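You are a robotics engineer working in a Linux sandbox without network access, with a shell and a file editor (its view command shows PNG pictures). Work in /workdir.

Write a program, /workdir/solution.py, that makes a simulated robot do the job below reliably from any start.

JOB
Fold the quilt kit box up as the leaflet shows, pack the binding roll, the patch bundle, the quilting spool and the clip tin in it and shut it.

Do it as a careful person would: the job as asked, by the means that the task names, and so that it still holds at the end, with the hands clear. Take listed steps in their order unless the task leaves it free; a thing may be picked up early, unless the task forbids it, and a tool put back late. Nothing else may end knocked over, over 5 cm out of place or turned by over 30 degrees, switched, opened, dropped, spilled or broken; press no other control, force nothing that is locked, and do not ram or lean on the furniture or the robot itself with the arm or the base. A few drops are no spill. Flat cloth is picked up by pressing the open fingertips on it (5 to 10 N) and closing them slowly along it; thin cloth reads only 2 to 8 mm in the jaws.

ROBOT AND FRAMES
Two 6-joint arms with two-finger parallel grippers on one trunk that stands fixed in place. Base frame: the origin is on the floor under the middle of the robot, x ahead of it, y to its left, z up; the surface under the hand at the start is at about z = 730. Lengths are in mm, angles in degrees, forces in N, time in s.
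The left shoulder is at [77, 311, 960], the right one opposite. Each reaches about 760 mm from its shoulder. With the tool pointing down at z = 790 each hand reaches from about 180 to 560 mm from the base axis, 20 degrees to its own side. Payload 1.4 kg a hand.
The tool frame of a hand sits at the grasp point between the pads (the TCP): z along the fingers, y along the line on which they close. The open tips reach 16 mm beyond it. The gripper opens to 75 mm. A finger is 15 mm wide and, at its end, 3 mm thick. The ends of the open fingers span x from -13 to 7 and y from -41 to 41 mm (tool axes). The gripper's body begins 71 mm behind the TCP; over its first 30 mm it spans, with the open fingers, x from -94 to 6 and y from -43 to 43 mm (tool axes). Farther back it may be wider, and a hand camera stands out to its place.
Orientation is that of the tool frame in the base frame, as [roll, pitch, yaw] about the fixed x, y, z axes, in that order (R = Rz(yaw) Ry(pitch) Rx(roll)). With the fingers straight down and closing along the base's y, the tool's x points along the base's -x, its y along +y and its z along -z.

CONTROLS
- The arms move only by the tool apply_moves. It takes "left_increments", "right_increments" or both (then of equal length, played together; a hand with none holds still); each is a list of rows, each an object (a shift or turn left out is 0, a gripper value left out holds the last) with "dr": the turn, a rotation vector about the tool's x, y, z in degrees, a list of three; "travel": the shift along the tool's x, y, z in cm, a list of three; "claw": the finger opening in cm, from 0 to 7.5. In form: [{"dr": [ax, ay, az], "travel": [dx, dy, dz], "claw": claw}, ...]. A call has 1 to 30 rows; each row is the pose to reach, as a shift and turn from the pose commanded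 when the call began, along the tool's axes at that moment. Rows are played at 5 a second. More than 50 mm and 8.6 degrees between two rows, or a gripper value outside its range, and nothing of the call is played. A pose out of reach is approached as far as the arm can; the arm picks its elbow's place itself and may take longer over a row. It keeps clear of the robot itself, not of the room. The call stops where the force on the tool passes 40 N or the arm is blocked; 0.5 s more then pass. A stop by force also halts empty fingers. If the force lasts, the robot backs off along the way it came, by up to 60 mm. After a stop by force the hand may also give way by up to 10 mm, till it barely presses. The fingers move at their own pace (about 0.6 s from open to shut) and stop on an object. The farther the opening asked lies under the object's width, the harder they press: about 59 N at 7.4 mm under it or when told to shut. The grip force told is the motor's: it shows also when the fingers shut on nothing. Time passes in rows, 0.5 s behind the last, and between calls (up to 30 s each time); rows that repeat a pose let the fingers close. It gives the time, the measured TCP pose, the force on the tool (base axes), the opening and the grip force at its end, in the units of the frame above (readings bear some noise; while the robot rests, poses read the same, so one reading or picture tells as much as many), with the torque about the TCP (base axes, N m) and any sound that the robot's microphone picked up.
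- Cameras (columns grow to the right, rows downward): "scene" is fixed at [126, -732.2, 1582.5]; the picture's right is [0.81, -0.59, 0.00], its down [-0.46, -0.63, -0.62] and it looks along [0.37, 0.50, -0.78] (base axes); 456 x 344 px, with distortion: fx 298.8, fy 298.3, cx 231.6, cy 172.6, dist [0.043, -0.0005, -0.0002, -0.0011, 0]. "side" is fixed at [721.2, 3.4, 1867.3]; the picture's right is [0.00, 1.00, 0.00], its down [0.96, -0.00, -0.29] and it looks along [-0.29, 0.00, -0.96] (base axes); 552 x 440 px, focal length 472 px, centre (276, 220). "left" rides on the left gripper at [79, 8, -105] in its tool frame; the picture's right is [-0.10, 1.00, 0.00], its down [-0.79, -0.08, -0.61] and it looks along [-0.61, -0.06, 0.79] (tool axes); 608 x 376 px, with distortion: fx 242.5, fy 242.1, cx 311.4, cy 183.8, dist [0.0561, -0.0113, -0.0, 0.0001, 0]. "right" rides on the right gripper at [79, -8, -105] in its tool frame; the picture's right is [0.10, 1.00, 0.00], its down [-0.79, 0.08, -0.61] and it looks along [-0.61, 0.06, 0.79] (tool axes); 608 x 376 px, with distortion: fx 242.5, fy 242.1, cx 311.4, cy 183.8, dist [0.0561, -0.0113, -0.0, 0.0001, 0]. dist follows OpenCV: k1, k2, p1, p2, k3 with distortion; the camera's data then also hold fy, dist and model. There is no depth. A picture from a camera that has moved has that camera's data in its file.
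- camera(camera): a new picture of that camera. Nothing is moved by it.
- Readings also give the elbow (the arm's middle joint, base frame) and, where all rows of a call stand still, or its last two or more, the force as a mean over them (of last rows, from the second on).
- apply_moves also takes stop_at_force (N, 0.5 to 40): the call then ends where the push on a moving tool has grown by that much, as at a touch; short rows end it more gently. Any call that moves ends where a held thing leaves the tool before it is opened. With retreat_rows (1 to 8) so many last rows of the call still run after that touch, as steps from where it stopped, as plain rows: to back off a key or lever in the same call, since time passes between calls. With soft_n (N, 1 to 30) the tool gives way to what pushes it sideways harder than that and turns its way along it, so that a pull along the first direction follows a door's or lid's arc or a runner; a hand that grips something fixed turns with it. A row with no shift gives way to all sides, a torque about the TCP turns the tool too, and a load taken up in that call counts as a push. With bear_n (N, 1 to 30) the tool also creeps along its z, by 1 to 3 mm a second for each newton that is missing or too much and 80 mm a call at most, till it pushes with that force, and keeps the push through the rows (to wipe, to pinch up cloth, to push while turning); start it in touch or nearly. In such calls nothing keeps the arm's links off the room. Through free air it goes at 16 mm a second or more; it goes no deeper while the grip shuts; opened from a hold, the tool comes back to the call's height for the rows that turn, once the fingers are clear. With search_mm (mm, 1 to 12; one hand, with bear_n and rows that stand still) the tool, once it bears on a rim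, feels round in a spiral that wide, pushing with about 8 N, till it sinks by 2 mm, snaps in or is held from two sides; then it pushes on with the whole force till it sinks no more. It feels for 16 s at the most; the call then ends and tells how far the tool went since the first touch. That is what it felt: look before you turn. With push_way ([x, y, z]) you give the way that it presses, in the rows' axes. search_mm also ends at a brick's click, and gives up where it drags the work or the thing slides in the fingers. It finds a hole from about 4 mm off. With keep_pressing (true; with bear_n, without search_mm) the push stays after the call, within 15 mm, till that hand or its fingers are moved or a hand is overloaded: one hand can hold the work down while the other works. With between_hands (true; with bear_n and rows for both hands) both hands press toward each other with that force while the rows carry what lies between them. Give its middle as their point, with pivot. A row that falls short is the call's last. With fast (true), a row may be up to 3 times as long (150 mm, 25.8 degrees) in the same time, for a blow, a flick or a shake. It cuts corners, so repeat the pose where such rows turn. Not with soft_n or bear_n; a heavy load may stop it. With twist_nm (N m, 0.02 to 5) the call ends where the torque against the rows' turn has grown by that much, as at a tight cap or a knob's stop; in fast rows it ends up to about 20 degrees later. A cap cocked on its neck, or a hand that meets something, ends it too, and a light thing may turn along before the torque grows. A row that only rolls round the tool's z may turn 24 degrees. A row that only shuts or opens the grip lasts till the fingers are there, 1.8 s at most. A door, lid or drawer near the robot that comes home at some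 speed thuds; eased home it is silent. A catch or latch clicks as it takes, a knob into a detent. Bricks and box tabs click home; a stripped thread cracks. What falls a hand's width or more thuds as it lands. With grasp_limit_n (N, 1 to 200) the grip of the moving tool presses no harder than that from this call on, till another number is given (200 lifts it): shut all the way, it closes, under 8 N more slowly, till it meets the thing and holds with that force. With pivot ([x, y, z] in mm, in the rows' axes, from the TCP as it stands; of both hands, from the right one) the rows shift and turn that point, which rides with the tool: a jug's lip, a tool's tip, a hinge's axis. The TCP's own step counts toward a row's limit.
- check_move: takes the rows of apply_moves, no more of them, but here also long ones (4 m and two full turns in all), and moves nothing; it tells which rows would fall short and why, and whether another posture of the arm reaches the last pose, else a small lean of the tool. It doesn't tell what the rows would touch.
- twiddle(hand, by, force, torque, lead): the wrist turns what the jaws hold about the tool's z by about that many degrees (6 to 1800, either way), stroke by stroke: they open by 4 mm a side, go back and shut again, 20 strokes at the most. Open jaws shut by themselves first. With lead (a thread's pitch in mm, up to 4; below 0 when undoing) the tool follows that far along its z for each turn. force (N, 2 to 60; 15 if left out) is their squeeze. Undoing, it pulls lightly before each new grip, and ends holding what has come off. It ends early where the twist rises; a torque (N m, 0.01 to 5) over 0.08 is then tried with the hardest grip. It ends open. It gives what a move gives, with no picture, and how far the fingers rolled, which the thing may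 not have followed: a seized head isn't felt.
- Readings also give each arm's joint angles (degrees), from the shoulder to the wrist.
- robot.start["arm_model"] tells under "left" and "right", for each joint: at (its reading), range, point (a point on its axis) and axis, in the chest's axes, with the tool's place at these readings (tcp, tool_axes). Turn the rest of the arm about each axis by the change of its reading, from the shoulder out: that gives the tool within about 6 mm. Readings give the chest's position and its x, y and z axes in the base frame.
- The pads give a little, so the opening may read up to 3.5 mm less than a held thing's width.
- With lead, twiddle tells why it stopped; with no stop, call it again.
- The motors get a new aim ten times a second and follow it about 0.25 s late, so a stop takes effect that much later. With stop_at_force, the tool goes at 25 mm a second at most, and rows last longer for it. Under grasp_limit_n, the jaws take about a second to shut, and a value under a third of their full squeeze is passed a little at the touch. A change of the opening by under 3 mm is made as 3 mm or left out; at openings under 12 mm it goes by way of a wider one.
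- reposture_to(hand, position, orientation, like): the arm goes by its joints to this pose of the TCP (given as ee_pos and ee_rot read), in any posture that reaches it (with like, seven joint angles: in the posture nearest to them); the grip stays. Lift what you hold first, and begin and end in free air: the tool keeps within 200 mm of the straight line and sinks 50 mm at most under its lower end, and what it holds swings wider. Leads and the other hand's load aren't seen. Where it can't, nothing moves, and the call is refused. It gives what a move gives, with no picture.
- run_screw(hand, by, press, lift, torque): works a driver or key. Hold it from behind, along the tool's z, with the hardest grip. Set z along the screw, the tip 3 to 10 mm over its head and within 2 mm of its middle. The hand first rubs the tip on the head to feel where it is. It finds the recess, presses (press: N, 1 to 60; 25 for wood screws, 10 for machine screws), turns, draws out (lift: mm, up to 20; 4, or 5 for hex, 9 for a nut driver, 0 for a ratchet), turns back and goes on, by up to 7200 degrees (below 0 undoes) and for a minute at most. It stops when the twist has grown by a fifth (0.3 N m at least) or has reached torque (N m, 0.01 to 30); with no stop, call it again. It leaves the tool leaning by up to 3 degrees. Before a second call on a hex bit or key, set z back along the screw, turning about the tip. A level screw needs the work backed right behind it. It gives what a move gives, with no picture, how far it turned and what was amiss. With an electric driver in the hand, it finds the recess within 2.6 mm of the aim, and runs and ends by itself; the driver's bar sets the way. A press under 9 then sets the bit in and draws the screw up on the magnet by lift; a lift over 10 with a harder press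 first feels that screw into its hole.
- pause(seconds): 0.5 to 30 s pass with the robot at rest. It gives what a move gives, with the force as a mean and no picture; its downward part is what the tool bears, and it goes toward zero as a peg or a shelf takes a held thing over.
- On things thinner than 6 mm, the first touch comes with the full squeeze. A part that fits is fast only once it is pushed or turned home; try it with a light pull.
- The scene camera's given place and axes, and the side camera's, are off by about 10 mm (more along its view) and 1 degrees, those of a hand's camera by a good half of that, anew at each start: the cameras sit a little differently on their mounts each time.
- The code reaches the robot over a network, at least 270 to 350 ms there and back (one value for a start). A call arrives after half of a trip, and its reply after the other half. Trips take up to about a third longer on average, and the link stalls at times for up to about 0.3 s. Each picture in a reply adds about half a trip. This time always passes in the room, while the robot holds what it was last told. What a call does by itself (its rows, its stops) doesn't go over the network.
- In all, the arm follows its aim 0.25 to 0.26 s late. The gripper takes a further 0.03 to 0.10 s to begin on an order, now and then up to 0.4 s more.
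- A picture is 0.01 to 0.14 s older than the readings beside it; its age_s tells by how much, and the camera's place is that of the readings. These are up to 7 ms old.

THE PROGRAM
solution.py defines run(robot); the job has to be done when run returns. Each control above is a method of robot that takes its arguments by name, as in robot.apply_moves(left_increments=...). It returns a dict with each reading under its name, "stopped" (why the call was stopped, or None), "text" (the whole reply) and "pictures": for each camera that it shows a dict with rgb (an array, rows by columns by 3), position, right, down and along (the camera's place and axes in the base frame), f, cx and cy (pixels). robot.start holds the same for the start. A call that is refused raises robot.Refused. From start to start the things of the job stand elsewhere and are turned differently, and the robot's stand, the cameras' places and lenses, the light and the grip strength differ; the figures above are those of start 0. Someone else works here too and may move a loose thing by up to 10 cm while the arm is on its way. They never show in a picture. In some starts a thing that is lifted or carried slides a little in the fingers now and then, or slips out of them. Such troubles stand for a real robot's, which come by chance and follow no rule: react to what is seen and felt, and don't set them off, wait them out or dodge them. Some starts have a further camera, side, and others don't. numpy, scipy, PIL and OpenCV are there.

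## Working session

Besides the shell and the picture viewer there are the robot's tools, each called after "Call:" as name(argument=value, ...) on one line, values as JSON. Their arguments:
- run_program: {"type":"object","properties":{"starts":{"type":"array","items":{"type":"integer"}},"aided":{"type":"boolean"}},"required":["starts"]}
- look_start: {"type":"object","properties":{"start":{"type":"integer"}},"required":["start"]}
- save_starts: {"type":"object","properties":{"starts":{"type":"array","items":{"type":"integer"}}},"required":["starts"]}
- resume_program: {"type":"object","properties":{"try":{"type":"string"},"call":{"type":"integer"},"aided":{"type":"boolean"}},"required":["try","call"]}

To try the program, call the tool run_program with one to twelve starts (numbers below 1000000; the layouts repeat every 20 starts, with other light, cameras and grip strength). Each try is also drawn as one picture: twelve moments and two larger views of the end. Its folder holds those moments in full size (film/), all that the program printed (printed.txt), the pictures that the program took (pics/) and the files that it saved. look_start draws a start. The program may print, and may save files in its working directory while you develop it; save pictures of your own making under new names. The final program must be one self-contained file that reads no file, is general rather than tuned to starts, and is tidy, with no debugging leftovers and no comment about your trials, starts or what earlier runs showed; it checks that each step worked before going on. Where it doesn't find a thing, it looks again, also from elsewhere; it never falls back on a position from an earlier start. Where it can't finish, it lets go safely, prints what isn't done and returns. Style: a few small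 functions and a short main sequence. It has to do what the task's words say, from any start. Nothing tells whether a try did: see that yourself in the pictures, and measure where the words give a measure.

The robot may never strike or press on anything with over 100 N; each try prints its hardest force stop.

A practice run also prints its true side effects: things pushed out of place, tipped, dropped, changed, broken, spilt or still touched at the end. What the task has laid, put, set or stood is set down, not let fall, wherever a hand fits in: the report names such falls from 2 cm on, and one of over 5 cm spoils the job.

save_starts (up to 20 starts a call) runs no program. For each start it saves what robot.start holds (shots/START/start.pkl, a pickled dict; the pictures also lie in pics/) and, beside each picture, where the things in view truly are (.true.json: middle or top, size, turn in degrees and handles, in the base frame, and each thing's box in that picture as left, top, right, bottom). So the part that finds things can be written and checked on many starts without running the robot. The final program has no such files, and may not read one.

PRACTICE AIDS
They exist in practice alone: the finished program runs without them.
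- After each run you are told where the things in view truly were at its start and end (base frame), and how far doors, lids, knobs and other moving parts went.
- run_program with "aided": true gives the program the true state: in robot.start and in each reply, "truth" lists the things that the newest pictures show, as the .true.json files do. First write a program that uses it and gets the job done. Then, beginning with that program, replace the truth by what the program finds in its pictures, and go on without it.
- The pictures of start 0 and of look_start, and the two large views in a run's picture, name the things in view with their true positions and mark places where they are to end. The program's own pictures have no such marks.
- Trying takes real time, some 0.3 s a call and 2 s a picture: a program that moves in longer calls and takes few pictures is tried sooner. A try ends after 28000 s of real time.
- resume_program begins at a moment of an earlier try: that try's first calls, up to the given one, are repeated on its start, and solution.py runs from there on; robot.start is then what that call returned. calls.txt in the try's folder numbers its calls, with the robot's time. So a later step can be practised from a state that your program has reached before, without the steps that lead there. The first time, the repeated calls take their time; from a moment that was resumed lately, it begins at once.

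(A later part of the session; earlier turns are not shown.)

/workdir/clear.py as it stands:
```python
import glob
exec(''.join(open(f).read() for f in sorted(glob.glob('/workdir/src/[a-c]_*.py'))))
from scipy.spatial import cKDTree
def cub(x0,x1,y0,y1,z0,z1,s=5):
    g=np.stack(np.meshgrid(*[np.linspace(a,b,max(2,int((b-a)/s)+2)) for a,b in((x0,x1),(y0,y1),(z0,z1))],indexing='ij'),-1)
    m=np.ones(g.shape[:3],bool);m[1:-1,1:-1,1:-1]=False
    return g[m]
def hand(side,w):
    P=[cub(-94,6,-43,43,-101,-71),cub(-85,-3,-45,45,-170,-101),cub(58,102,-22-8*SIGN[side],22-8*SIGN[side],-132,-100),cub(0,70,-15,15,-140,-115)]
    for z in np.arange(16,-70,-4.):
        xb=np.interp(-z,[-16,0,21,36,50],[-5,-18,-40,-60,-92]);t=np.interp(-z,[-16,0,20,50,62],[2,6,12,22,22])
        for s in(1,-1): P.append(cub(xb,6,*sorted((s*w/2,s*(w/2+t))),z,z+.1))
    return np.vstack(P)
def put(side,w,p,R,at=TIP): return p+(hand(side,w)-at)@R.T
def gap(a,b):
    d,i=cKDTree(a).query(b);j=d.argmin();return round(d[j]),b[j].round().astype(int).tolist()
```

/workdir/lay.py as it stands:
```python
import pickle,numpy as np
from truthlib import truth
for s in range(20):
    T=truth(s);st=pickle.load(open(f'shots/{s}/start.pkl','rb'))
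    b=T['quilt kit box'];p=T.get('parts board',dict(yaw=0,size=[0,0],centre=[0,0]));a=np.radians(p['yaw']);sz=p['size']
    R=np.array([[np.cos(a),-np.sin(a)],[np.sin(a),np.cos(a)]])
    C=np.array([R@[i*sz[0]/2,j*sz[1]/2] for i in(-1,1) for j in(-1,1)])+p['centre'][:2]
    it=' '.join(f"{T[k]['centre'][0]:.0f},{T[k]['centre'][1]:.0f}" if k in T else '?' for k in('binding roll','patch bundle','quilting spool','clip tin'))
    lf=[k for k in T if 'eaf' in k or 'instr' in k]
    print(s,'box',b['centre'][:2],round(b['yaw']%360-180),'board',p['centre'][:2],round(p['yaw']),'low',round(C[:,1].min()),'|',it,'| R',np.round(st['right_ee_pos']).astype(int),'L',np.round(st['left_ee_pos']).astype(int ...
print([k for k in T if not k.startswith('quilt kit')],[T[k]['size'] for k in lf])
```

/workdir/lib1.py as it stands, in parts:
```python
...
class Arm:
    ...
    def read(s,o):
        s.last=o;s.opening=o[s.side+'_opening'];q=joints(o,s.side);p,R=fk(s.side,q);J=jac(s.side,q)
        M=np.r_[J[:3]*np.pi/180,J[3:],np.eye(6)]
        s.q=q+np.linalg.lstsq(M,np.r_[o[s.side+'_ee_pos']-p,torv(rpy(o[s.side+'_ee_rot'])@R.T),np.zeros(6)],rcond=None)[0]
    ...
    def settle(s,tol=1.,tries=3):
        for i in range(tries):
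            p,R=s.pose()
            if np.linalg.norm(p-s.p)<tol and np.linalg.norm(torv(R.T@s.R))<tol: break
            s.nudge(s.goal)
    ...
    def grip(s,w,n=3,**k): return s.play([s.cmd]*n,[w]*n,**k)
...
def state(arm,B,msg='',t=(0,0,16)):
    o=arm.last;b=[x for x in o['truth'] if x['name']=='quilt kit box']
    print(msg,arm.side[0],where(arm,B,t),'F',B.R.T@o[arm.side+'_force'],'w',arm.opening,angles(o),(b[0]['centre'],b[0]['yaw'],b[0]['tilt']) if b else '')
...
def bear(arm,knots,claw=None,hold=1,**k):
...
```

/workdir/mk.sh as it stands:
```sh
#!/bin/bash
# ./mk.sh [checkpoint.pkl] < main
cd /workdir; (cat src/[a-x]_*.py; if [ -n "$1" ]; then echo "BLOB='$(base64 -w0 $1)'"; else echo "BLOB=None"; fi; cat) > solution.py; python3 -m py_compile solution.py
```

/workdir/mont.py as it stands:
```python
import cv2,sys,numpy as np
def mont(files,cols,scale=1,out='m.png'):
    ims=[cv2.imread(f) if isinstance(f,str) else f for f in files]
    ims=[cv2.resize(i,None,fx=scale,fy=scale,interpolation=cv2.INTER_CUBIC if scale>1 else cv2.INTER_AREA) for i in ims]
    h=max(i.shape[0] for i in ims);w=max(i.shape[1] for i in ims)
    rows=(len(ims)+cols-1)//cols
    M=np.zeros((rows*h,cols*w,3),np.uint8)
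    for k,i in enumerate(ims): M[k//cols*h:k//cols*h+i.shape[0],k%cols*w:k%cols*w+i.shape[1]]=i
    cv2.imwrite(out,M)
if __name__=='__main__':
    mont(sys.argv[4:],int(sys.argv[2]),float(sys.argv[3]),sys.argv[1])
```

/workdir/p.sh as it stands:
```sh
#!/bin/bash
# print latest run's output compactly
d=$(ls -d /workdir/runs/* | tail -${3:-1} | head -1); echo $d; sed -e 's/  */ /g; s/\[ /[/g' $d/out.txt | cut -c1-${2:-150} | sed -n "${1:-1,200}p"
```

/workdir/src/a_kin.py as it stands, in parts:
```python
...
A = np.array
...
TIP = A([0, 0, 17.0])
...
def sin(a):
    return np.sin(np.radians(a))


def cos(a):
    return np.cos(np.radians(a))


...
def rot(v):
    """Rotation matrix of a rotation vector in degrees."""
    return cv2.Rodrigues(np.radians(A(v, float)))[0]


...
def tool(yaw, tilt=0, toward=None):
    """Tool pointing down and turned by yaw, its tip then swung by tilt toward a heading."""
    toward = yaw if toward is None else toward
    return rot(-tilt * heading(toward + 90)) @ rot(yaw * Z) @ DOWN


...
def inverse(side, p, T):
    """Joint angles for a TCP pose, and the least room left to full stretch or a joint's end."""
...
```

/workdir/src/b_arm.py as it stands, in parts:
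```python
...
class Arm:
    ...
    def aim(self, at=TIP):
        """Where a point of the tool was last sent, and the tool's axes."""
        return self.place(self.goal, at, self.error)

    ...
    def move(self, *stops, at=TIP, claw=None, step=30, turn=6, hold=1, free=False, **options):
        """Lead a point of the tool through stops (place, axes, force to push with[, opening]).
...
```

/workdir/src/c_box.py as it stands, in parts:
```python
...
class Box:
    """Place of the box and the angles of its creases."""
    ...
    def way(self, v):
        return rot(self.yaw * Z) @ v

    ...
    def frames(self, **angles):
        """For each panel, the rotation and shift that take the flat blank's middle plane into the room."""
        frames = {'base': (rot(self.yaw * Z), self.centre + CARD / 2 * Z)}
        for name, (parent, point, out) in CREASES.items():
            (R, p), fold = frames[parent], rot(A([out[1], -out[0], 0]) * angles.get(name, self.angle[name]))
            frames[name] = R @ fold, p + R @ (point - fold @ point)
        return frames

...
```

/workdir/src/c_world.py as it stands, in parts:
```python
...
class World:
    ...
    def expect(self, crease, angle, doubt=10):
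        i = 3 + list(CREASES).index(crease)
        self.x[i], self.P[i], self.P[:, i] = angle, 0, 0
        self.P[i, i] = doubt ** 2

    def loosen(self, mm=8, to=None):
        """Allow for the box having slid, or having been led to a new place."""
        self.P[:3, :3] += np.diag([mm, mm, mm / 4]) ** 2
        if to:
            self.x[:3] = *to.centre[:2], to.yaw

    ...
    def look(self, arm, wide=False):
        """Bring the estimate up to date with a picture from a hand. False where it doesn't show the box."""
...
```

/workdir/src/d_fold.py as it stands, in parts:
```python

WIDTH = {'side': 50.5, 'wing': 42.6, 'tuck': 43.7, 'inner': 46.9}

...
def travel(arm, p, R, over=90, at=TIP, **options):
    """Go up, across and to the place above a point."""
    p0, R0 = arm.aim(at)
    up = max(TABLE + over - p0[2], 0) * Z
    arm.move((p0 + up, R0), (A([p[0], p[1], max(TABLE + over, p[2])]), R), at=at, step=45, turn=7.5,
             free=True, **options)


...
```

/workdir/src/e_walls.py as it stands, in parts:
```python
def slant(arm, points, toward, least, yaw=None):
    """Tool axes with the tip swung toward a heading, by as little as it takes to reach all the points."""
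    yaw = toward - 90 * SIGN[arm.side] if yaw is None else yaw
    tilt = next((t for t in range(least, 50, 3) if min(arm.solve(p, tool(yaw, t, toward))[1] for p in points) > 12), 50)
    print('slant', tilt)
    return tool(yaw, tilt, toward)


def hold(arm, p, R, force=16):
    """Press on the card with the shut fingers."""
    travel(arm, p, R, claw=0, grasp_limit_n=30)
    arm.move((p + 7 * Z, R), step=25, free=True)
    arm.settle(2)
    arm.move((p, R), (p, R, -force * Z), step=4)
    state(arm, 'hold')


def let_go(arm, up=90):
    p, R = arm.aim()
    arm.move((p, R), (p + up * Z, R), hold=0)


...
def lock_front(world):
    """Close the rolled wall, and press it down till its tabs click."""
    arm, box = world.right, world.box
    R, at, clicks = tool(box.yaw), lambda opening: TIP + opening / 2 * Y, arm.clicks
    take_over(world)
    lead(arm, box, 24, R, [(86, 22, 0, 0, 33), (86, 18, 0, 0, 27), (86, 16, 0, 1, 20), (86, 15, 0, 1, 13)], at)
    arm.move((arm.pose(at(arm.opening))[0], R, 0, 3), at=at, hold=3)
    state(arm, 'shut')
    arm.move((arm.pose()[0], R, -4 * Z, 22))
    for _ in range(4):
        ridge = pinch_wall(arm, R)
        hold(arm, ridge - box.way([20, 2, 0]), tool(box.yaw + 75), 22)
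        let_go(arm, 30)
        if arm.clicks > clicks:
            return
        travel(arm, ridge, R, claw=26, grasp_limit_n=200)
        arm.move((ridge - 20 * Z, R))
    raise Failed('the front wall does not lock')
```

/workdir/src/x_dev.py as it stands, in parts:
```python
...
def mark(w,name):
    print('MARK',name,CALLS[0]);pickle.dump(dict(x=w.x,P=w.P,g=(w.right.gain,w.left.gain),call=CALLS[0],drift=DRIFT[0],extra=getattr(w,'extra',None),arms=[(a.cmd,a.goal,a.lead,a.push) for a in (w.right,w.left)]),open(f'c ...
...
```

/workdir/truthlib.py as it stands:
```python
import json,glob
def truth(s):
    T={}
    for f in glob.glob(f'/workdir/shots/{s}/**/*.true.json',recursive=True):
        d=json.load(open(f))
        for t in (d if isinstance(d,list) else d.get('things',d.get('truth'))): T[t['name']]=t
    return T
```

Call:
resume_program(try="068_start16", call=343, aided=true)

```text
start 16: the program ran to its end; ended at 871 s after 113 calls; force stops 2, the hardest at 57 N; side effects: none; picture: runs/069_start16/film.png
truly, at the start (base frame, mm): quilt kit box middle [431.0, -170.0, 731.0], turned 176.0 degrees; binding roll middle [299.0, 189.0, 753.0], turned -90.0 degrees; quilt kit box inside top [431.0, -172.0, 733.0], turned 176.0 degrees; patch bundle middle [423.0, 125.0, 749.0], turned -86.0 degrees; quilting spool middle [326.0, 117.0, 755.0], turned -90.0 degrees; clip tin middle [401.0, 195.0, 747.0], turned -93.0 degrees; quilt kit box right front ear middle [321.0, -52.0, 731.0], turned to -0.0 degrees (shut 90.0, open 0.0); quilt kit box right side middle [313.0, -161.0, 731.0], turned to 0.0 degrees (shut 90.0, open 0.0); parts board middle [361.0, 157.0, 734.0], turned -90.0 degrees; quilt kit box front wall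 middle [439.0, -61.0, 731.0], turned to -0.0 degrees (shut 90.0, open 0.0); quilt kit box right back ear middle [305.0, -270.0, 731.0], turned to 0.0 degrees (shut 90.0, open 0.0); quilt kit box wall top middle [441.0, -33.0, 731.0], turned to -0.0 degrees (shut 90.0, open 0.0); quilt kit box inner wall middle [444.0, -5.0, 731.0], turned to -0.0 degrees (shut 90.0, open 0.0); quilt kit box back wall middle [423.0, -279.0, 731.0], turned to -0.0 degrees (shut 90.0, open 0.0); quilt kit box right lid wing middle [307.0, -378.0, 731.0], turned to 0.0 degrees (shut 90.0, open 0.0); quilt kit box left front ear middle [558.0, -69.0, 731.0], turned to -0.0 degrees (shut 90.0, open 0.0)
truly, at the end (base frame, mm): quilt kit box middle [381.0, -212.0, 732.0], turned 177.0 degrees; binding roll middle [299.0, 189.0, 753.0], turned -90.0 degrees; quilt kit box inside top [381.0, -213.0, 733.0], turned 177.0 degrees; patch bundle middle [423.0, 125.0, 749.0], turned -86.0 degrees; quilting spool middle [326.0, 117.0, 755.0], turned -90.0 degrees; clip tin middle [401.0, 195.0, 747.0], turned -93.0 degrees; quilt kit box right lid wing middle [274.0, -423.0, 750.0], turned to 68.5 degrees (shut 90.0, open 0.0); quilt kit box wall top middle [385.0, -131.0, 782.0], turned to 90.1 degrees (shut 90.0, open 0.0); quilt kit box right front ear middle [320.0, -128.0, 757.0], turned to 89.6 degrees (shut 90.0, open 0.0); quilt kit box front wall middle [385.0, -127.0, 757.0], turned to 89.4 degrees (shut 90.0, open 0.0); quilt kit box inner wall middle [385.0, -135.0, 757.0], turned to 89.1 degrees (shut 90.0, open 0.0); quilt kit box right back ear middle [309.0, -298.0, 757.0], turned to 70.3 degrees (shut 90.0, open 0.0); quilt kit box lid middle [370.0, -425.0, 731.0], turned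 to -0.0 degrees (shut 90.0, open 0.0); quilt kit box lid flap middle [366.0, -507.0, 752.0], turned to 80.2 degrees (shut 90.0, open 0.0); parts board middle [361.0, 157.0, 734.0], turned -90.0 degrees; quilt kit box left front ear middle [449.0, -134.0, 757.0], turned to 89.6 degrees (shut 90.0, open 0.0)
truly, parts that move: quilt kit box right front ear turns from 90 (shut) to 0 (open) degrees: -0 at the start, -71.2 to 162.2 on the way, 89.6 at the end; quilt kit box right side turns from 90 (shut) to 0 (open) degrees: 0 at the start, 0 to 158.8 on the way, 89.4 at the end; quilt kit box front wall turns from 90 (shut) to 0 (open) degrees: -0 at the start, -0.1 to 91.5 on the way, 89.4 at the end; quilt kit box right back ear turns from 90 (shut) to 0 (open) degrees: 0 at the start, -71.1 to 138.8 on the way, 70.3 at the end; quilt kit box wall top turns from 90 (shut) to 0 (open) degrees: -0 at the start, -0.2 to 97.3 on the way, 90.1 at the end; quilt kit box inner wall turns from 90 (shut) to 0 (open) degrees: -0 at the start, -0 to 108.3 on the way, 89.1 at the end; quilt kit box back wall turns from 90 (shut) to 0 (open) degrees: -0 at the start, -0.9 to 0.5 on the way, 0 at the end; quilt kit box right lid wing turns from 90 (shut) to 0 (open) degrees: 0 at the start, 0 to 133.7 on the way, 68.5 at the end
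```

```bash
cd /workdir && ./p.sh 1,90 330 | sed 's/back ear-=61(71) back ear+=59(66)//'
```

```text
/workdir/runs/069_start16
345 look r 39 0 [388.9 -221.3 0.8] moved [9.9 2.5 0.9] d [-0.9 -1.5 0.2] 
351 pinch r [87.3 -233.5 3. ] F [2. -0. 12.] w 44.1 g 10 front=89 top=90 inner=89 front ear-=90 back ear-=71 wing-=69 back ear+=66 d [-0.9 -1.5 0.2] 
353 roll 28 r [89.6 -233.4 3.7] F [3. -1. 12.] w 22.2 g 0 wing+=4 d [-0.9 -1.5 -0.3] 
356 look r 35 0 [388.6 -221.9 0.5] moved [-0.3 -0.6 -0.2] d [-1.6 -1.8 -0. ] 
362 pinch r [88. -232.1 2.7] F [9. -2. 13.] w 42.9 g 9 d [-1.6 -1.8 -0. ] 
364 roll 28 r [91.3 -231.8 3.8] F [5. -1. 13.] w 20.3 g 0 d [-1.6 -0.8 -0.2] 
367 look r 27 0 [388.4 -220.5 -1.1] moved [-0.1 1.4 -1.7] d [-0.4 -1.3 -0.1] 
373 pinch r [88.1 -231.9 2.6] F [7. -2. 14.] w 43.7 g 10 d [-0.4 -1.3 -0.1] 
376 roll 28 r [87.7 -231.3 2.7] F [7. -0. 13.] w 38.6 g 14 wing+=33 d [-0.4 -1.3 -0.1] 
379 look r 32 0 [388.5 -221.3 -1.8] moved [0.1 -0.7 -0.6] d [-1.5 -0.5 -0.1] 
385 pinch r [87.1 -231.6 2.5] F [8. -1. 14.] w 43.7 g 11 wing+=11 d [-1.5 -0.5 -0.2] 
388 roll 48 r [86.5 -231.9 3.6] F [2. -1. 20.] w 37.8 g 13 wing+=62 d [-2.5 -0.5 -0.2] 
391 look r 24 0 [387. -220.5 -1.9] moved [-1.5 0.7 -0.2] d [-0.1 -1.2 0. ] 
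397 pinch r [90.6 -233.2 2.6] F [8. -3. 14.] w 34.7 g 12 wing+=30 d [-0.1 -1.2 0. ] 
400 roll 48 r [87.5 -233. 4.7] F [2. -1. 19.] w 31.6 g 11 wing+=85 d [-0.1 -1.2 0. ] 
403 look r 21 0 [387.5 -221.4 -1.6] moved [0.5 -0.9 0.3] d [-0.5 -1.3 -0.3] 
408 clamp 41 r [90.9 -229.5 24.3] F [10. -3. 0.] w 2.7 g 8 wing+=88 d [-0.5 -1.3 0.3] 
409 dragged r [90. -228.7 1.5] F [-2. 1. 1.] w 2.7 g 8 d [-0.5 -1.3 0.3] 
410 bend 54 r [86.6 -227.6 2.2] F [-1. -1. 9.] w 2.7 g 8 wing+=144 d [-2.5 -0.3 -0.8] 
411 push r [70.7 -229.4 14.7] F [-0. 1. 16.] w 11.7 g 0 d [-2.5 -0.3 -0.8] 
412 done r [81.1 -231.9 63.6] F [-1. -2. -3.] w 25.7 g 0 wing+=79 d [-4.5 -1.3 -1.9] 
MARK w2 412
414 look r 57 0 [385.3 -223.2 -3.8] moved [-2.2 -1.7 -2.2] d [-2.3 0.4 0.3] 
420 pinch r [-17.2 -292.2 2.7] F [4. -6. 13.] w 45.6 g 13 d [-2.3 -1.6 0.3] 
423 roll 28 r [-16.4 -294.2 4.3] F [3. -2. 11.] w 29.6 g 0 tuck=7 d [-2.3 1.4 0.3] 
426 look r 55 0 [384.7 -219.5 -3.8] moved [-0.5 3.7 -0.1] d [-0.8 -0.3 0.3] back ear-=61(70) back ear+=59(66)
430 pinch r [-18.8 -293.3 3. ] F [1. -3. 13.] w 43.7 g 8 d [-0.8 -1.3 0.3] 
433 roll 48 r [-17.9 -294.4 5.7] F [1. -4. 20.] w 37.8 g 11 tuck=58 d [-0.8 0.7 0.3] 
436 look r 41 0 [384.6 -217.8 -3.9] moved [-0.2 1.7 -0.1] d [-0.6 -1. 0.4] back ear-=61(70) back ear+=59(66)
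439 pinch r [-18.8 -296.2 2.8] F [1. -4. 11.] w 35.9 g 9 tuck=27 d [-0.6 -1. 0.4] 
442 roll 48 r [-19. -294.8 6.4] F [1. -4. 19.] w 32.8 g 10 tuck=81 d [-0.6 -1. 0.4] 
445 look r 48 0 [383.9 -218.5 -3.6] moved [-0.6 -0.8 0.3] d [0. -0.2 0.1] back ear-=61(70) back ear+=59(66)
450 clamp 37 r [-21.9 -291.8 24. ] F [6. -5. -2.] w 2.0 g 59 tuck=89 d [0. 2.8 -0.6] 
451 dragged r [-23.5 -292.8 1.5] F [-1. 2. 1.] w 2.0 g 59 d [0. 2.8 -0.6] 
452 bend 54 r [-21.6 -291.3 2.6] F [-6. -0. 9.] w 2.0 g 59 tuck=143 d [-5. 4.8 0.6] 
453 push r [-20.8 -275.2 14.7] F [-4. 1. 18.] w 11.3 g 0 tuck=145 d [-5. 3.8 0.6] 
454 done r [-16. -288.6 68.2] F [-1. -0. -2.] w 26.5 g 0 tuck=80 d [-4. 7.8 0.6] 
MARK tuck 454
456 look r 83 0 [380.5 -208.5 -3. ] moved [-3.4 10. 0.6] d [-0.6 -2.2 -0. ] tuck=76(80) back ear-=61(70) back ear+=59(66)
MARK flaps 456
{'name': 'quilt kit box lid flap', 'centre': [366.0, -507.0, 752.0], 'handles': [[366.0, -509.0, 765.0]], 'moves': 'turns', 'axis': [-1.0, 0.05, 0.0], 'pivot': [366.0, -503.0, 731.0], 'now': 80.2, 'shut_open': [90.0, 0.0], 'time': 0}
{'name': 'quilt kit box lid', 'centre': [370.0, -425.0, 731.0], 'moves': 'turns', 'axis': [-1.0, 0.05, 0.0], 'pivot': [374.0, -346.0, 732.0], 'now': -0.0, 'shut_open': [90.0, 0.0], 'time': 0}
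{'name': 'quilt kit box left lid wing', 'centre': [463.0, -433.0, 751.0], 'handles': [[465.0, -444.0, 765.0]], 'moves': 'turns', 'axis': [-0.05, -1.0, 0.0], 'pivot': [459.0, -429.0, 731.0], 'now': 78.9, 'shut_open': [90.0, 0.0], 'time': 868.7}
{'name': 'quilt kit box right lid wing', 'centre': [274.0, -423.0, 750.0], 'handles': [[268.0, -434.0, 763.0]], 'moves': 'turns', 'axis': [0.05, 1.0, 0.0], 'pivot': [281.0, -420.0, 731.0], 'now': 68.5, 'shut_open': [90.0, 0.0], 'time': 0}
{'name': 'quilt kit box back wall', 'centre': [375.0, -321.0, 732.0], 'moves': 'turns', 'axis': [-1.0, 0.05, 0.0], 'pivot': [377.0, -296.0, 732.0], 'now': 0.0, 'shut_open': [90.0, 0.0], 'time': 868.7}
{'name': 'quilt kit box', 'centre': [381.0, -212.0, 732.0], 'size': [187.0, 168.0, 3.0], 'yaw': 177.0, 'tilt': 0, 'foot_top_z': [730.0, 733.0], 'time': 0}
```

View /workdir/runs/069_start16/v456.jpg

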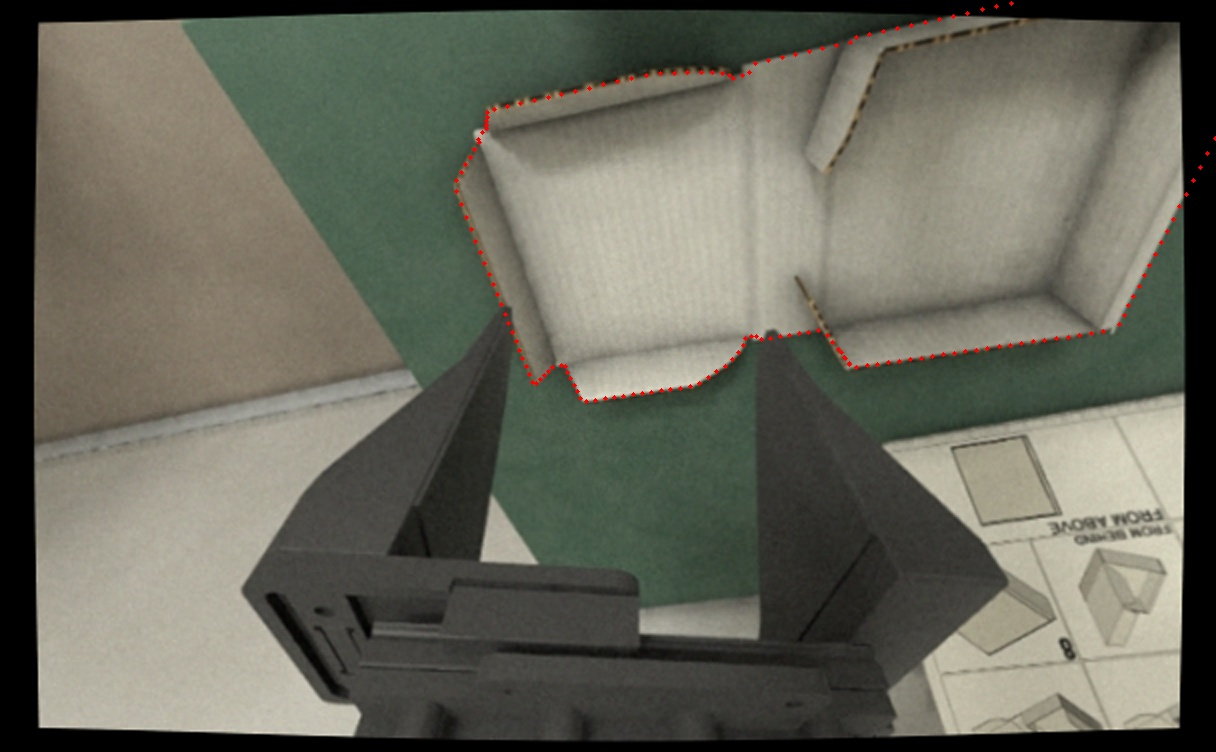

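```bash
cd /workdir && cat > /tmp/t.py <<'EOF'
import numpy as np
from truthlib import truth
import collections
D=collections.defaultdict(list)
for s in range(20):
    T=truth(s);b=T['quilt kit box']
    ys=[]
    c=np.array(b['centre'][:2])
    # yaw from far pivots
    ps={k:np.array(v['pivot'][:2]) for k,v in T.items() if 'pivot' in v}
    if 'quilt kit box lid flap' in ps and 'quilt kit box inner wall' in ps:
        d=ps['quilt kit box inner wall']-ps['quilt kit box lid flap'];a=np.arctan2(d[1],d[0])-np.pi/2
        R=np.array([[np.cos(a),np.sin(a)],[-np.sin(a),np.cos(a)]])
        for k,p in ps.items(): D[k].append([*(R@(p-c)),*(R@(np.array(T[k]['centre'][:2])-c)),T[k]['pivot'][2]])
for k,v in D.items(): print(k,len(v),np.mean(v,0).round(1))
EOF
PYTHONPATH=. python3 /tmp/t.py; ls runs/069_start16/film runs/069_start16/pics | head -40
```

```text
runs/069_start16/film:
00_0s.png
01_43s.png
02_66s.png
03_102s.png
04_149s.png
05_211s.png
06_266s.png
07_369s.png
08_512s.png
09_668s.png
10_742s.png
11_871s.png

runs/069_start16/pics:
394_right.json
394_right.png
406_right.json
406_right.png
417_right.json
417_right.png
430_right.json
430_right.png
442_right.json
442_right.png
455_right.json
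455_right.png
467_right.json
467_right.png
479_right.json
479_right.png
490_right.json
490_right.png
499_right.json
499_right.png
510_right.json
510_right.png
```

```bash
cd /workdir && sed -i 's/-294/-291.5/g' src/c_box.py && sed -i "s/'tuck': 43.7/'tuck': 46.2/" src/d_fold.py && python3 - <<'EOF'
import re
s=open('/workdir/src/e_walls.py').read()
s=s.replace("def hold(arm, p, R, force=16):","def hold(arm, p, R, push=-16 * Z):").replace("(p, R, -force * Z), step=4)","(p, R, push), step=4)").replace("tool(box.yaw + 75), 22)","tool(box.yaw + 75), -22 * Z)")
open('/workdir/src/e_walls.py','w').write(s)
EOF
cat > src/f_lid.py <<'EOF'


def hold_ridge(world):
    """Press on the front wall with the left hand, so that the box neither slides nor tips while its lid is moved."""
    arm, box = world.left, world.box
    R = slant(arm, [box(-20, 79, 54)], box.yaw - 85, 35, box.yaw)
    travel(arm, box(-20, 90, 80), R, claw=0, grasp_limit_n=30)
    world.loosen(3)
    world.look(arm)
    hold(arm, world.box(-20, 79, 54), R, box.way([0, -5, -18]))


def raise_lid(world):
    """Swing the back wall and the lid upright by a wing, which turns between the pads."""
    arm, box, at = world.right, world.box, TIP - 8 * Z

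    def pose(angle, wing=90, r=30):
        R, p = box.frames(back=angle, lid=0, **{'wing+': wing})['wing+']
        return p + R @ [88.9 + r, -235, 0], rot(box.way(-0.42 * angle * X)) @ tool(box.yaw + 90)

    travel(arm, *pose(0, 85), claw=34, grasp_limit_n=200)
    arm.move(pose(0, 85), at=at, free=True)
    arm.settle()
    arm.move((*pose(0), 0, 0), at=at, hold=4, grasp_limit_n=25)
    state(arm, 'wing', at)
    for angle in range(10, 95, 10):
        arm.bear(*pose(angle), at=at, most=6, hold=0)
        state(arm, f'lid {angle}', at)
    for angle in (70, 50):
        arm.move(pose(angle), at=at, hold=0)
        state(arm, f'lid {angle}', at)
    arm.grip(34)
    arm.move(pose(50, r=90), at=at)
    state(arm, 'off')
    world.expect('back', 45)
    world.expect('lid', 0, 5)
EOF
./mk.sh runs/069_start16/ck_flaps.pkl <<'EOF'
def main(w):
    R,L=w.right,w.left
    hold_ridge(w)
    raise_lid(w);mark(w,'lidup')
    travel(R,w.box(-60,-200,260),tool(-20),claw=75);w.loosen();w.look(R);mark(w,'lidup2')
EOF
```

```text
(no output)
```

Call:
resume_program(try="069_start16", call=456, aided=true)

```text
start 16: the program ran to its end; ended at 913 s after 26 calls; force stops 0; side effects: kit box roll is still touched; picture: runs/070_start16/film.png
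truly, at the start (base frame, mm): quilt kit box middle [431.0, -170.0, 731.0], turned 176.0 degrees; binding roll middle [299.0, 189.0, 753.0], turned -90.0 degrees; quilt kit box inside top [431.0, -172.0, 733.0], turned 176.0 degrees; patch bundle middle [423.0, 125.0, 749.0], turned -86.0 degrees; quilting spool middle [326.0, 117.0, 755.0], turned -90.0 degrees; clip tin middle [401.0, 195.0, 747.0], turned -93.0 degrees; quilt kit box right front ear middle [321.0, -52.0, 731.0], turned to -0.0 degrees (shut 90.0, open 0.0); quilt kit box right side middle [313.0, -161.0, 731.0], turned to 0.0 degrees (shut 90.0, open 0.0); parts board middle [361.0, 157.0, 734.0], turned -90.0 degrees; quilt kit box front wall middle [439.0, -61.0, 731.0], turned to -0.0 degrees (shut 90.0, open 0.0); quilt kit box right back ear middle [305.0, -270.0, 731.0], turned to 0.0 degrees (shut 90.0, open 0.0); quilt kit box wall top middle [441.0, -33.0, 731.0], turned to -0.0 degrees (shut 90.0, open 0.0); quilt kit box inner wall middle [444.0, -5.0, 731.0], turned to -0.0 degrees (shut 90.0, open 0.0); quilt kit box back wall middle [423.0, -279.0, 731.0], turned to -0.0 degrees (shut 90.0, open 0.0); quilt kit box right lid wing middle [307.0, -378.0, 731.0], turned to 0.0 degrees (shut 90.0, open 0.0); quilt kit box left front ear middle [558.0, -69.0, 731.0], turned to -0.0 degrees (shut 90.0, open 0.0)
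truly, at the end (base frame, mm): quilt kit box middle [378.0, -228.0, 732.0], turned 175.0 degrees; binding roll middle [299.0, 189.0, 753.0], turned -90.0 degrees; quilt kit box inside top [377.0, -230.0, 733.0], turned 175.0 degrees; patch bundle middle [423.0, 125.0, 749.0], turned -86.0 degrees; quilting spool middle [326.0, 117.0, 755.0], turned -90.0 degrees; clip tin middle [401.0, 195.0, 747.0], turned -93.0 degrees; quilt kit box wall top middle [384.0, -148.0, 781.0], turned to 90.4 degrees (shut 90.0, open 0.0); quilt kit box front wall middle [385.0, -144.0, 757.0], turned to 90.5 degrees (shut 90.0, open 0.0); quilt kit box inner wall middle [384.0, -152.0, 757.0], turned to 88.8 degrees (shut 90.0, open 0.0); quilt kit box right front ear middle [320.0, -142.0, 757.0], turned to 90.0 degrees (shut 90.0, open 0.0); quilt kit box right side middle [284.0, -220.0, 757.0], turned to 89.4 degrees (shut 90.0, open 0.0); quilt kit box left side middle [471.0, -236.0, 757.0], turned to 89.3 degrees (shut 90.0, open 0.0); quilt kit box right back ear middle [303.0, -312.0, 757.0], turned to 70.3 degrees (shut 90.0, open 0.0); quilt kit box lid flap middle [356.0, -488.0, 835.0], turned to 79.0 degrees (shut 90.0, open 0.0); quilt kit box left back ear middle [438.0, -325.0, 757.0], turned to 66.6 degrees (shut 90.0, open 0.0); quilt kit box back wall middle [369.0, -337.0, 732.0], turned to -0.0 degrees (shut 90.0, open 0.0)
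truly, parts that move: quilt kit box right front ear turns from 90 (shut) to 0 (open) degrees: -0 at the start, -0 to 90.9 on the way, 90 at the end; quilt kit box right side turns from 90 (shut) to 0 (open) degrees: 0 at the start, 0 to 89.4 on the way, 89.4 at the end; quilt kit box front wall turns from 90 (shut) to 0 (open) degrees: -0 at the start, -0 to 90.6 on the way, 90.5 at the end; quilt kit box right back ear turns from 90 (shut) to 0 (open) degrees: 0 at the start, 0 to 70.7 on the way, 70.3 at the end; quilt kit box wall top turns from 90 (shut) to 0 (open) degrees: -0 at the start, -0 to 90.4 on the way, 90.4 at the end; quilt kit box inner wall turns from 90 (shut) to 0 (open) degrees: -0 at the start, -0 to 89.1 on the way, 88.8 at the end; quilt kit box back wall turns from 90 (shut) to 0 (open) degrees: -0 at the start, -0.1 to 7.6 on the way, -0 at the end; quilt kit box right lid wing turns from 90 (shut) to 0 (open) degrees: 0 at the start, 0 to 68.8 on the way, 68.5 at the end
```

```bash
cd /workdir && ./p.sh 1,90 230
```

```text
/workdir/runs/070_start16
slant 35
458 look l 30 3 [379.2 -212.8 -3.3] moved [-1.4 -4.2 -0.2] d [0.8 2. 0.2] tuck=76(80) back ear-=61(70) back ear+=59(66)
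461 hold l [-19.4 77. 55. ] F [3. 4. 22.] w 0.0 g 33 front=91 top=90 inner=89 tuck=80 side-=89 front ear-=90 back ear-=70 wing-=68 side+=89 back ear+=66 wing+=79 d [0.8 2. 0.2] 
467 wing r [92.9 -236.2 29.8] F [8. -2. -1.] w 2.3 g 25 wing+=91 d [0.8 1. 0.2] 
468 lid 10 r [91.1 -232.6 46.8] F [7. -3. -5.] w 2.3 g 25 lid=-2 d [0.8 1. 0.2] 1
469 lid 20 r [88.8 -226. 81.3] F [1. -3. -5.] w 2.3 g 26 d [-0.2 1. -0.3] 7
470 lid 30 r [89.4 -215.5 107.9] F [0. -6. -6.] w 2.7 g 26 lid=3 d [-0.2 1. -0.3] 10
471 lid 40 r [89.7 -199.9 130.3] F [0. -6. -3.] w 2.7 g 28 lid=12 d [-0.2 2. -0.1] 12
472 lid 50 r [90.5 -174.6 152.8] F [-5. -9. 1.] w 2.7 g 27 lid=25 d [0.8 2. 0.2] 14
473 lid 60 r [90.8 -143.6 157. ] F [-6. -8. 0.] w 2.7 g 28 lid=46 d [0.8 1. 0.2] 13
474 lid 70 r [90.5 -111.2 155.1] F [-6. -8. -0.] w 3.1 g 28 back=8 lid=64 d [0.8 1. 0.2] 13
475 lid 80 r [90.9 -83.7 154.3] F [-5. -9. -0.] w 2.7 g 28 lid=77 d [0.8 2. 0.7] 15
476 lid 90 r [93.5 -59.7 157. ] F [-5. -11. -0.] w 2.7 g 27 lid=85 d [2.8 2. 1.3] 19
477 lid 70 r [84.8 -102.8 148.8] F [6. 4. -0.] w 2.3 g 25 lid=79 d [-2.2 -11. -1.5] 13
478 lid 50 r [84.3 -145.5 124.1] F [8. 4. -1.] w 2.7 g 27 lid=68 d [-2.2 -14. -1.5] 4
480 off r [88. -110.7 158.9] F [-5. -2. -2.] w 34.3 g 0 lid=32 wing+=80 d [-2.2 -14. -1.5] 
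MARK lidup 480
482 look r 143 3 [377.2 -227.7 -5.2] moved [-2. -15. -2.] d [-0.2 0.9 0.4] back=8(-0) lid=21(32) back ear-=61(70) back ear+=59(67)
MARK lidup2 482
```

```bash
cd /workdir && cat > /tmp/t.py <<'EOF'
from clear import *
box=Box([380,-220],0)
def pose(angle,k=0.42):
    R,p=box.frames(back=angle,lid=0,**{'wing+':90})['wing+']
    return p+R@[88.9+30,-235,0],rot(box.way(-k*angle*X))@tool(90)
for pl,Rl,n in (((0,5,3),tool(20,35,-70),'a'),((-20,5,3),tool(20,35,-70),'b'),((0,10,3),tool(35,35,-55),'c'),((0,10,3),tool(45,35,-75),'d'),((0,20,3),tool(-60,35,-60),'e'),((0,25,3),tool(-70,35,-70),'f'),((0,20,3),tool(-30,35,-70),'g')):
    Lh=put('left',0,box(*pl),Rl)
    ridge=cub(-93,93,76,86,0,53)+box.centre
    Re=rot(20*X)@tool(90)
    print(n,'ridge',gap(ridge,Lh)[0],'ears',[gap(Lh,put('right',30,box(h*82,-55,25),Re))[0] for h in(-1,1)],'lid',[gap(Lh,put('right',3,*pose(a),TIP-8*Z))[0] for a in(70,90)],'room',inverse('left',box(*pl)-Rl@TIP,Rl)[1].round())
for a in(0,45,90): print(inverse('right',pose(a)[0]-pose(a)[1]@(TIP-8*Z),pose(a)[1]))
print(inverse('right',box(-75,-120,25)-Re@TIP,Re), box(-75,-120,25)+Re@(A([79,-8,-105])-TIP))
EOF
PYTHONPATH=. python3 /tmp/t.py
```

```text
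Traceback (most recent call last):
  File "/tmp/t.py", line 1, in <module>
    from clear import *
  File "/workdir/clear.py", line 2, in <module>
    exec(''.join(open(f).read() for f in sorted(glob.glob('/workdir/src/[a-c]_*.py'))))
    ~~~~^^^^^^^^^^^^^^^^^^^^^^^^^^^^^^^^^^^^^^^^^^^^^^^^^^^^^^^^^^^^^^^^^^^^^^^^^^^^^^^
  File "<string>", line 3, in <module>
ModuleNotFoundError: No module named 'cv2'
```

```bash
cd /workdir && echo $PYTHONPATH; cp /tmp/t.py t.py; python3 t.py
```

```text
a ridge 0 ears [20, 35] lid [61, 7] room 44.0
b ridge 0 ears [23, 41] lid [67, 13] room 42.0
c ridge 0 ears [1, 48] lid [74, 26] room 29.0
d ridge 0 ears [4, 47] lid [72, 30] room 19.0
e ridge 7 ears [1, 9] lid [30, 13] room 54.0
f ridge 4 ears [2, 8] lid [29, 8] room 55.0
g ridge 1 ears [34, 4] lid [25, 3] room 51.0
(array([ -15.18751519,   45.85001268,   89.75541657,   44.39457075,
         90.        , -105.18751519]), np.float64(12.812484805950874))
(array([  1.23175774,  35.62396093,  88.95695598,  55.84076793,
       108.89546707, -88.69807149]), np.float64(29.301928510479584))
(array([ 22.33685152,  49.23948212,  70.05215195,  77.13377192,
       124.53557719, -62.52551993]), np.float64(10.866228080870982))
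(array([ -14.05733121,   17.60521523,  137.01168593,   30.43523799,
         70.62328834, -104.92039543]), np.float64(13.079604574994775)) [ 313.         -455.96217453  842.62290841]
```

```bash
cd /workdir && python3 lay.py | cut -c1-130 && python3 mont.py m.png 3 0.75 $(for s in 0 3 5 8 11 13 16 17 19; do echo shots/$s/pics/000_left.png; done)
```

```text
0 box [444.0, -227.0] -16 board [0, 0] 0 low 0 | 417,138 510,242 493,146 436,238 | R [ 368 -142  941] L [258 468 998] []
1 box [365.0, -74.0] 9 board [324.0, 247.0] -12 low 119 | 280,193 368,301 356,205 295,294 | R [272 -37 940] L [309 291 940] []
2 box [454.0, -306.0] 6 board [0, 0] 0 low 0 | 410,123 496,13 404,46 505,86 | R [ 357 -265  940] L [363 464 942] []
3 box [393.0, -210.0] -39 board [0, 0] 0 low 0 | 478,269 526,138 449,198 557,204 | R [ 310 -116  969] L [240 490 984] []
4 box [360.0, -199.0] -7 board [321.0, 155.0] 45 low 21 | 342,88 300,221 374,158 266,157 | R [ 302 -136 1000] L [311 116 987] []
5 box [393.0, -274.0] -16 board [0, 0] 0 low 0 | 449,57 310,54 391,108 362,3 | R [ 311 -245 1004] L [367 459 942] []
6 box [449.0, -127.0] -32 board [387.0, 222.0] 160 low 88 | 439,269 336,175 362,269 409,171 | R [267 -35 941] L [328 223 941] []
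7 box [414.0, -75.0] 11 board [0, 0] 0 low 0 | 575,288 435,288 518,339 487,236 | R [323 -74 941] L [212 514 981] []
8 box [470.0, -60.0] -13 board [477.0, 293.0] -42 low 157 | 412,268 543,318 484,240 476,348 | R [268 -57 993] L [ 301  256 1010] [
9 box [476.0, -263.0] 8 board [446.0, 122.0] -38 low -15 | 383,93 510,150 456,69 441,177 | R [ 364 -146  941] L [302 147 986] []
10 box [486.0, -195.0] 0 board [532.0, 168.0] 142 low 31 | 595,198 468,139 522,221 537,113 | R [322 -80 941] L [332 215 977] []
11 box [354.0, -296.0] 6 board [323.0, 53.0] 100 low -41 | 389,32 256,74 350,99 290,9 | R [ 332 -213  973] L [316 101 942] []
12 box [396.0, -286.0] 6 board [393.0, 118.0] -142 low -19 | 380,186 406,49 340,121 447,109 | R [ 302 -140  980] L [310 119 967] [
13 box [462.0, -176.0] 10 board [445.0, 138.0] -98 low 48 | 388,179 502,98 405,104 490,170 | R [ 314 -104  941] L [259 462 975] []
14 box [467.0, -165.0] -9 board [0, 0] 0 low 0 | 611,184 511,281 606,261 512,208 | R [ 308 -120  942] L [ 243  487 1011] []
15 box [430.0, -160.0] -4 board [0, 0] 0 low 0 | 426,140 519,245 502,149 445,241 | R [324 -73 940] L [234 494 980] []
16 box [431.0, -170.0] -4 board [361.0, 157.0] -90 low 82 | 299,189 423,125 326,117 401,195 | R [258 -83 983] L [ 305  129 1010] [
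17 box [397.0, -224.0] -37 board [0, 0] 0 low 0 | 422,139 516,242 498,147 442,239 | R [ 314 -102  941] L [297 555 942] []
18 box [443.0, -172.0] -14 board [496.0, 198.0] 5 low 77 | 469,133 522,262 539,166 454,234 | R [316 -96 940] L [ 327  223 1008] []
19 box [472.0, -255.0] 11 board [0, 0] 0 low 0 | 512,194 592,80 503,118 605,152 | R [ 250 -108 1014] L [338 506 942] []
['binding roll', 'patch bundle', 'quilting spool', 'clip tin'] []
```

View /workdir/m.png

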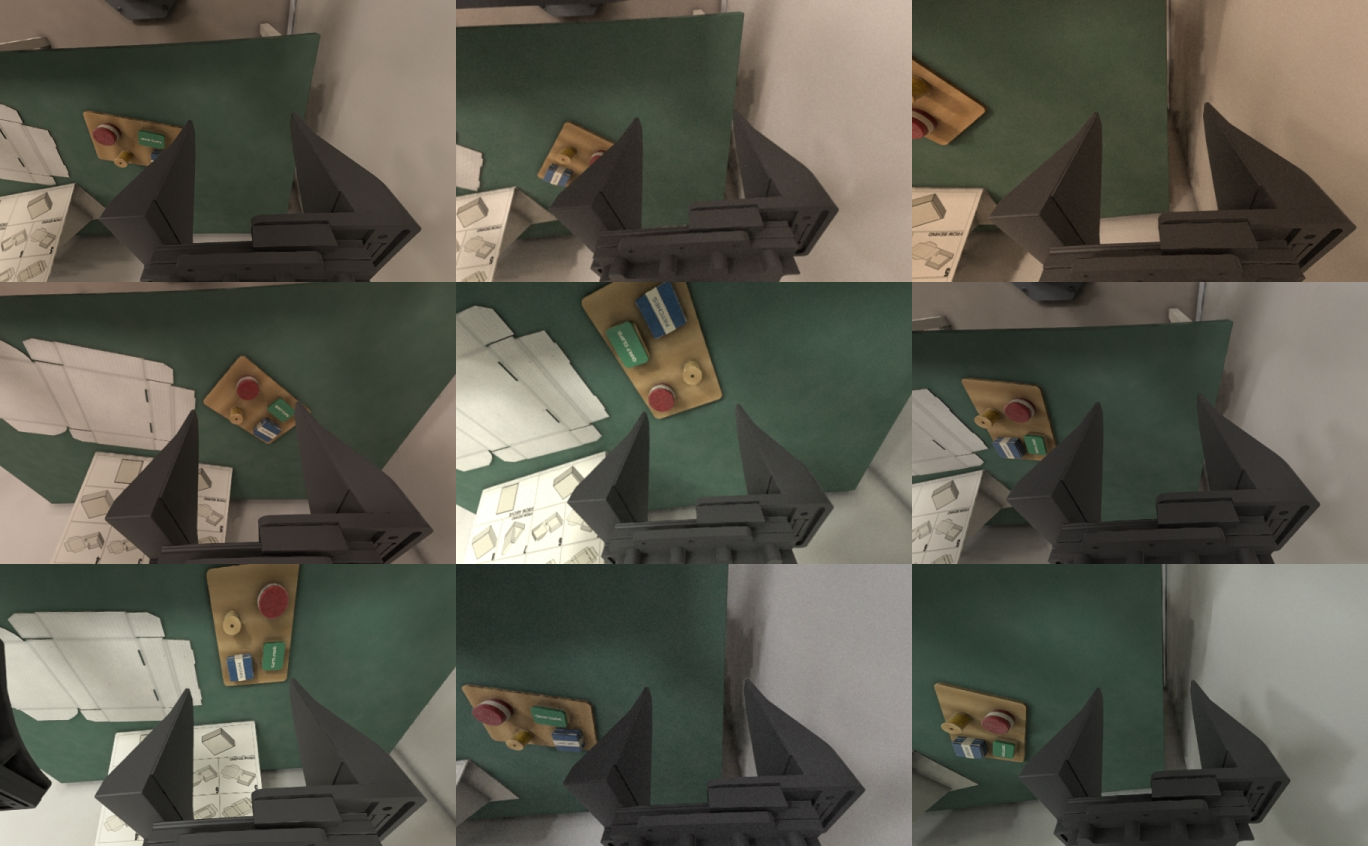

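```bash
cd /workdir && cat > src/f_lid.py <<'EOF'


def shift_box(world, goal):
    """Draw the box by its front wall to where the left hand reaches into it."""
    arm, box = world.right, world.box
    travel(arm, box(0, 81, 36), tool(box.yaw), claw=40, grasp_limit_n=200)
    arm.move((box(0, 81, 36), tool(box.yaw)), free=True)
    arm.grip(0, 25)
    state(arm, 'wall')
    arm.move((goal(0, 81, 36), tool(goal.yaw)), step=12, turn=2)
    arm.settle(2)
    arm.grip(40)
    world.loosen(to=goal)
    state(arm, 'shifted')
    let_go(arm, 50)


def flatten_ear(world, hand):
    """Squeeze a back ear against its side wall, so that it springs back no farther than the back wall's crease."""
    arm, box = world.right, world.box
    R, at = rot(box.way(20 * X)) @ tool(box.yaw + 90), lambda opening: TIP - hand * opening / 2 * Y
    travel(arm, box(hand * 103, -122, 24), R, at=at(48), claw=48, grasp_limit_n=200)
    arm.move((box(hand * 103, -122, 24), R), at=at, free=True)
    arm.settle()
    for x, y, opening in ((103, -85, 48), (101, -66, 42), (98, -56, 30), (96, -54, 18), (95, -54, 9), (95, -54, 9), (101, -62, 40)):
        arm.move((box(hand * x, y, 24), R, 0, opening), at=at, step=12)
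        state(arm, 'ear', at(arm.opening))
    arm.move((box(hand * 101, -100, 40), R), (box(hand * 101, -110, 80), R), at=at)
    state(arm, 'ear', at(arm.opening))
    world.expect('back ear' + '-+'[hand > 0], 90)


def hold_ridge(world):
    """Press on the front wall with the left hand, so that the box neither slides nor tips while its lid is moved."""
    arm, box = world.left, world.box
    R = slant(arm, [box(-20, 79, 54)], box.yaw - 85, 35, box.yaw)
    travel(arm, box(-20, 90, 80), R, claw=0, grasp_limit_n=30)
    world.loosen(3)
    world.look(arm)
    hold(arm, world.box(-20, 79, 54), R, box.way([0, -5, -18]))


def raise_lid(world):
    """Swing the back wall and the lid upright by a wing, which turns between the pads."""
    arm, box, at = world.right, world.box, TIP - 8 * Z

    def pose(angle, wing=90, r=30):
        R, p = box.frames(back=angle, lid=0, **{'wing+': wing})['wing+']
        return p + R @ [88.9 + r, -235, 0], rot(box.way((20 - 0.64 * angle) * X)) @ tool(box.yaw + 90)

    travel(arm, *pose(0, 85), claw=34, grasp_limit_n=200)
    arm.move(pose(0, 85), at=at, free=True)
    arm.settle()
    arm.move((*pose(0), 0, 0), at=at, hold=4, grasp_limit_n=14)
    state(arm, 'wing', at)
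    for angle in range(10, 95, 10):
        arm.bear(*pose(angle), at=at, most=4, hold=0)
        state(arm, f'lid {angle}', at)
    for angle in (70, 50):
        arm.move(pose(angle), at=at, hold=0)
        state(arm, f'lid {angle}', at)
    arm.grip(34)
    arm.move(pose(50, r=90), at=at)
    state(arm, 'off')
    world.expect('back', 45)
    world.expect('lid', 0, 10)
EOF
./mk.sh runs/069_start16/ck_flaps.pkl <<'EOF'
def main(w):
    R,L=w.right,w.left
    travel(L,w.box(0,260,130),tool(-30),claw=75)
    shift_box(w,Box([375,-135],0))
    travel(R,w.box(-60,-120,190),tool(0),claw=75);w.look(R);mark(w,'shifted')
    hold(L,w.box(0,5,3),tool(15,20,-75))
    flatten_ear(w,-1);flatten_ear(w,1);mark(w,'ears')
    raise_lid(w);mark(w,'lidup')
    let_go(L);travel(L,w.box(0,200,130),tool(-30),claw=75)
    travel(R,w.box(-60,-200,260),tool(-20),claw=75);w.loosen();w.look(R);mark(w,'lidup2')
EOF
cat > t.py <<'EOF'
from clear import *
box=Box([375,-135],0)
def pose(angle,k=0.64):
    R,p=box.frames(back=angle,lid=0,**{'wing+':90})['wing+']
    return p+R@[88.9+30,-235,0],rot(box.way((20-k*angle)*X))@tool(90)
for pl,Rl,n in (((0,5,3),tool(15,20,-75),'a'),((-20,5,3),tool(15,20,-75),'b'),((-10,10,3),tool(30,22,-70),'c'),((-10,10,3),tool(35,25,-85),'d'),((-20,0,3),tool(20,27,-80),'e'),((-40,0,3),tool(20,27,-80),'f')):
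    Lh=put('left',0,box(*pl),Rl)
    ridge=cub(-93,93,76,86,0,53)+box.centre
    Re=rot(20*X)@tool(90)
    print(n,'ridge',gap(ridge,Lh)[0],'ears',[gap(Lh,put('right',30,box(h*82,-55,25),Re))[0] for h in(-1,1)],'lid',[gap(Lh,put('right',3,*pose(a),TIP-8*Z))[0] for a in(70,90)],'room',inverse('left',box(*pl)-Rl@TIP,Rl)[1].round())
EOF
python3 t.py
```

```text
a ridge 8 ears [1, 6] lid [22, 0] room 55.0
b ridge 8 ears [2, 11] lid [27, 1] room 53.0
c ridge 1 ears [0, 29] lid [48, 1] room 40.0
d ridge 0 ears [1, 33] lid [53, 2] room 36.0
e ridge 1 ears [2, 24] lid [49, 2] room 49.0
f ridge 1 ears [6, 31] lid [55, 5] room 47.0
```

```bash
cd /workdir && python3 - <<'EOF'
s=open('src/f_lid.py').read()
a=s.index('def shift_box');b=s.index('def flatten_ear')
s=s[:a]+'''def take_wall(arm, box, x, lean):
    """Grip the doubled front wall by its faces."""
    p, R = box(x, 81, 22), tool(box.yaw, lean)
    travel(arm, p, R, claw=40, grasp_limit_n=200)
    arm.move((p, R), free=True)
    arm.settle()
    arm.move((p, R, 0, 14), (p, R, 0, 0), hold=4, grasp_limit_n=40)
    state(arm, 'wall')


def leave_wall(arm):
    arm.move((*arm.pose(), 0, 44))
    let_go(arm, 70)


def shift_box(world, goal):
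    """Draw the box by its front wall to where the left hand reaches into it."""
    arm = world.right
    take_wall(arm, world.box, 0, 0)
    arm.move((goal(0, 81, 22), tool(goal.yaw)), step=12, turn=2)
    arm.settle(2)
    world.loosen(to=goal)
    state(arm, 'shifted')
    leave_wall(arm)


'''+s[b:]
open('src/f_lid.py','w').write(s)
EOF
./mk.sh runs/069_start16/ck_flaps.pkl <<'EOF'
def main(w):
    R,L=w.right,w.left
    travel(L,w.box(0,300,130),tool(-30),claw=75)
    shift_box(w,Box([375,-135],0))
    travel(R,w.box(-60,-120,190),tool(0),claw=75);w.look(R);mark(w,'shifted')
    take_wall(L,w.box,-60,15);L.move((*L.aim(),-8*Z))
    flatten_ear(w,-1);flatten_ear(w,1);mark(w,'ears')
    raise_lid(w);mark(w,'lidup')
    leave_wall(L);travel(L,w.box(0,200,130),tool(-30),claw=75)
    travel(R,w.box(-60,-200,260),tool(-20),claw=75);w.loosen();w.look(R);mark(w,'lidup2')
EOF
```

```text
(no output)
```

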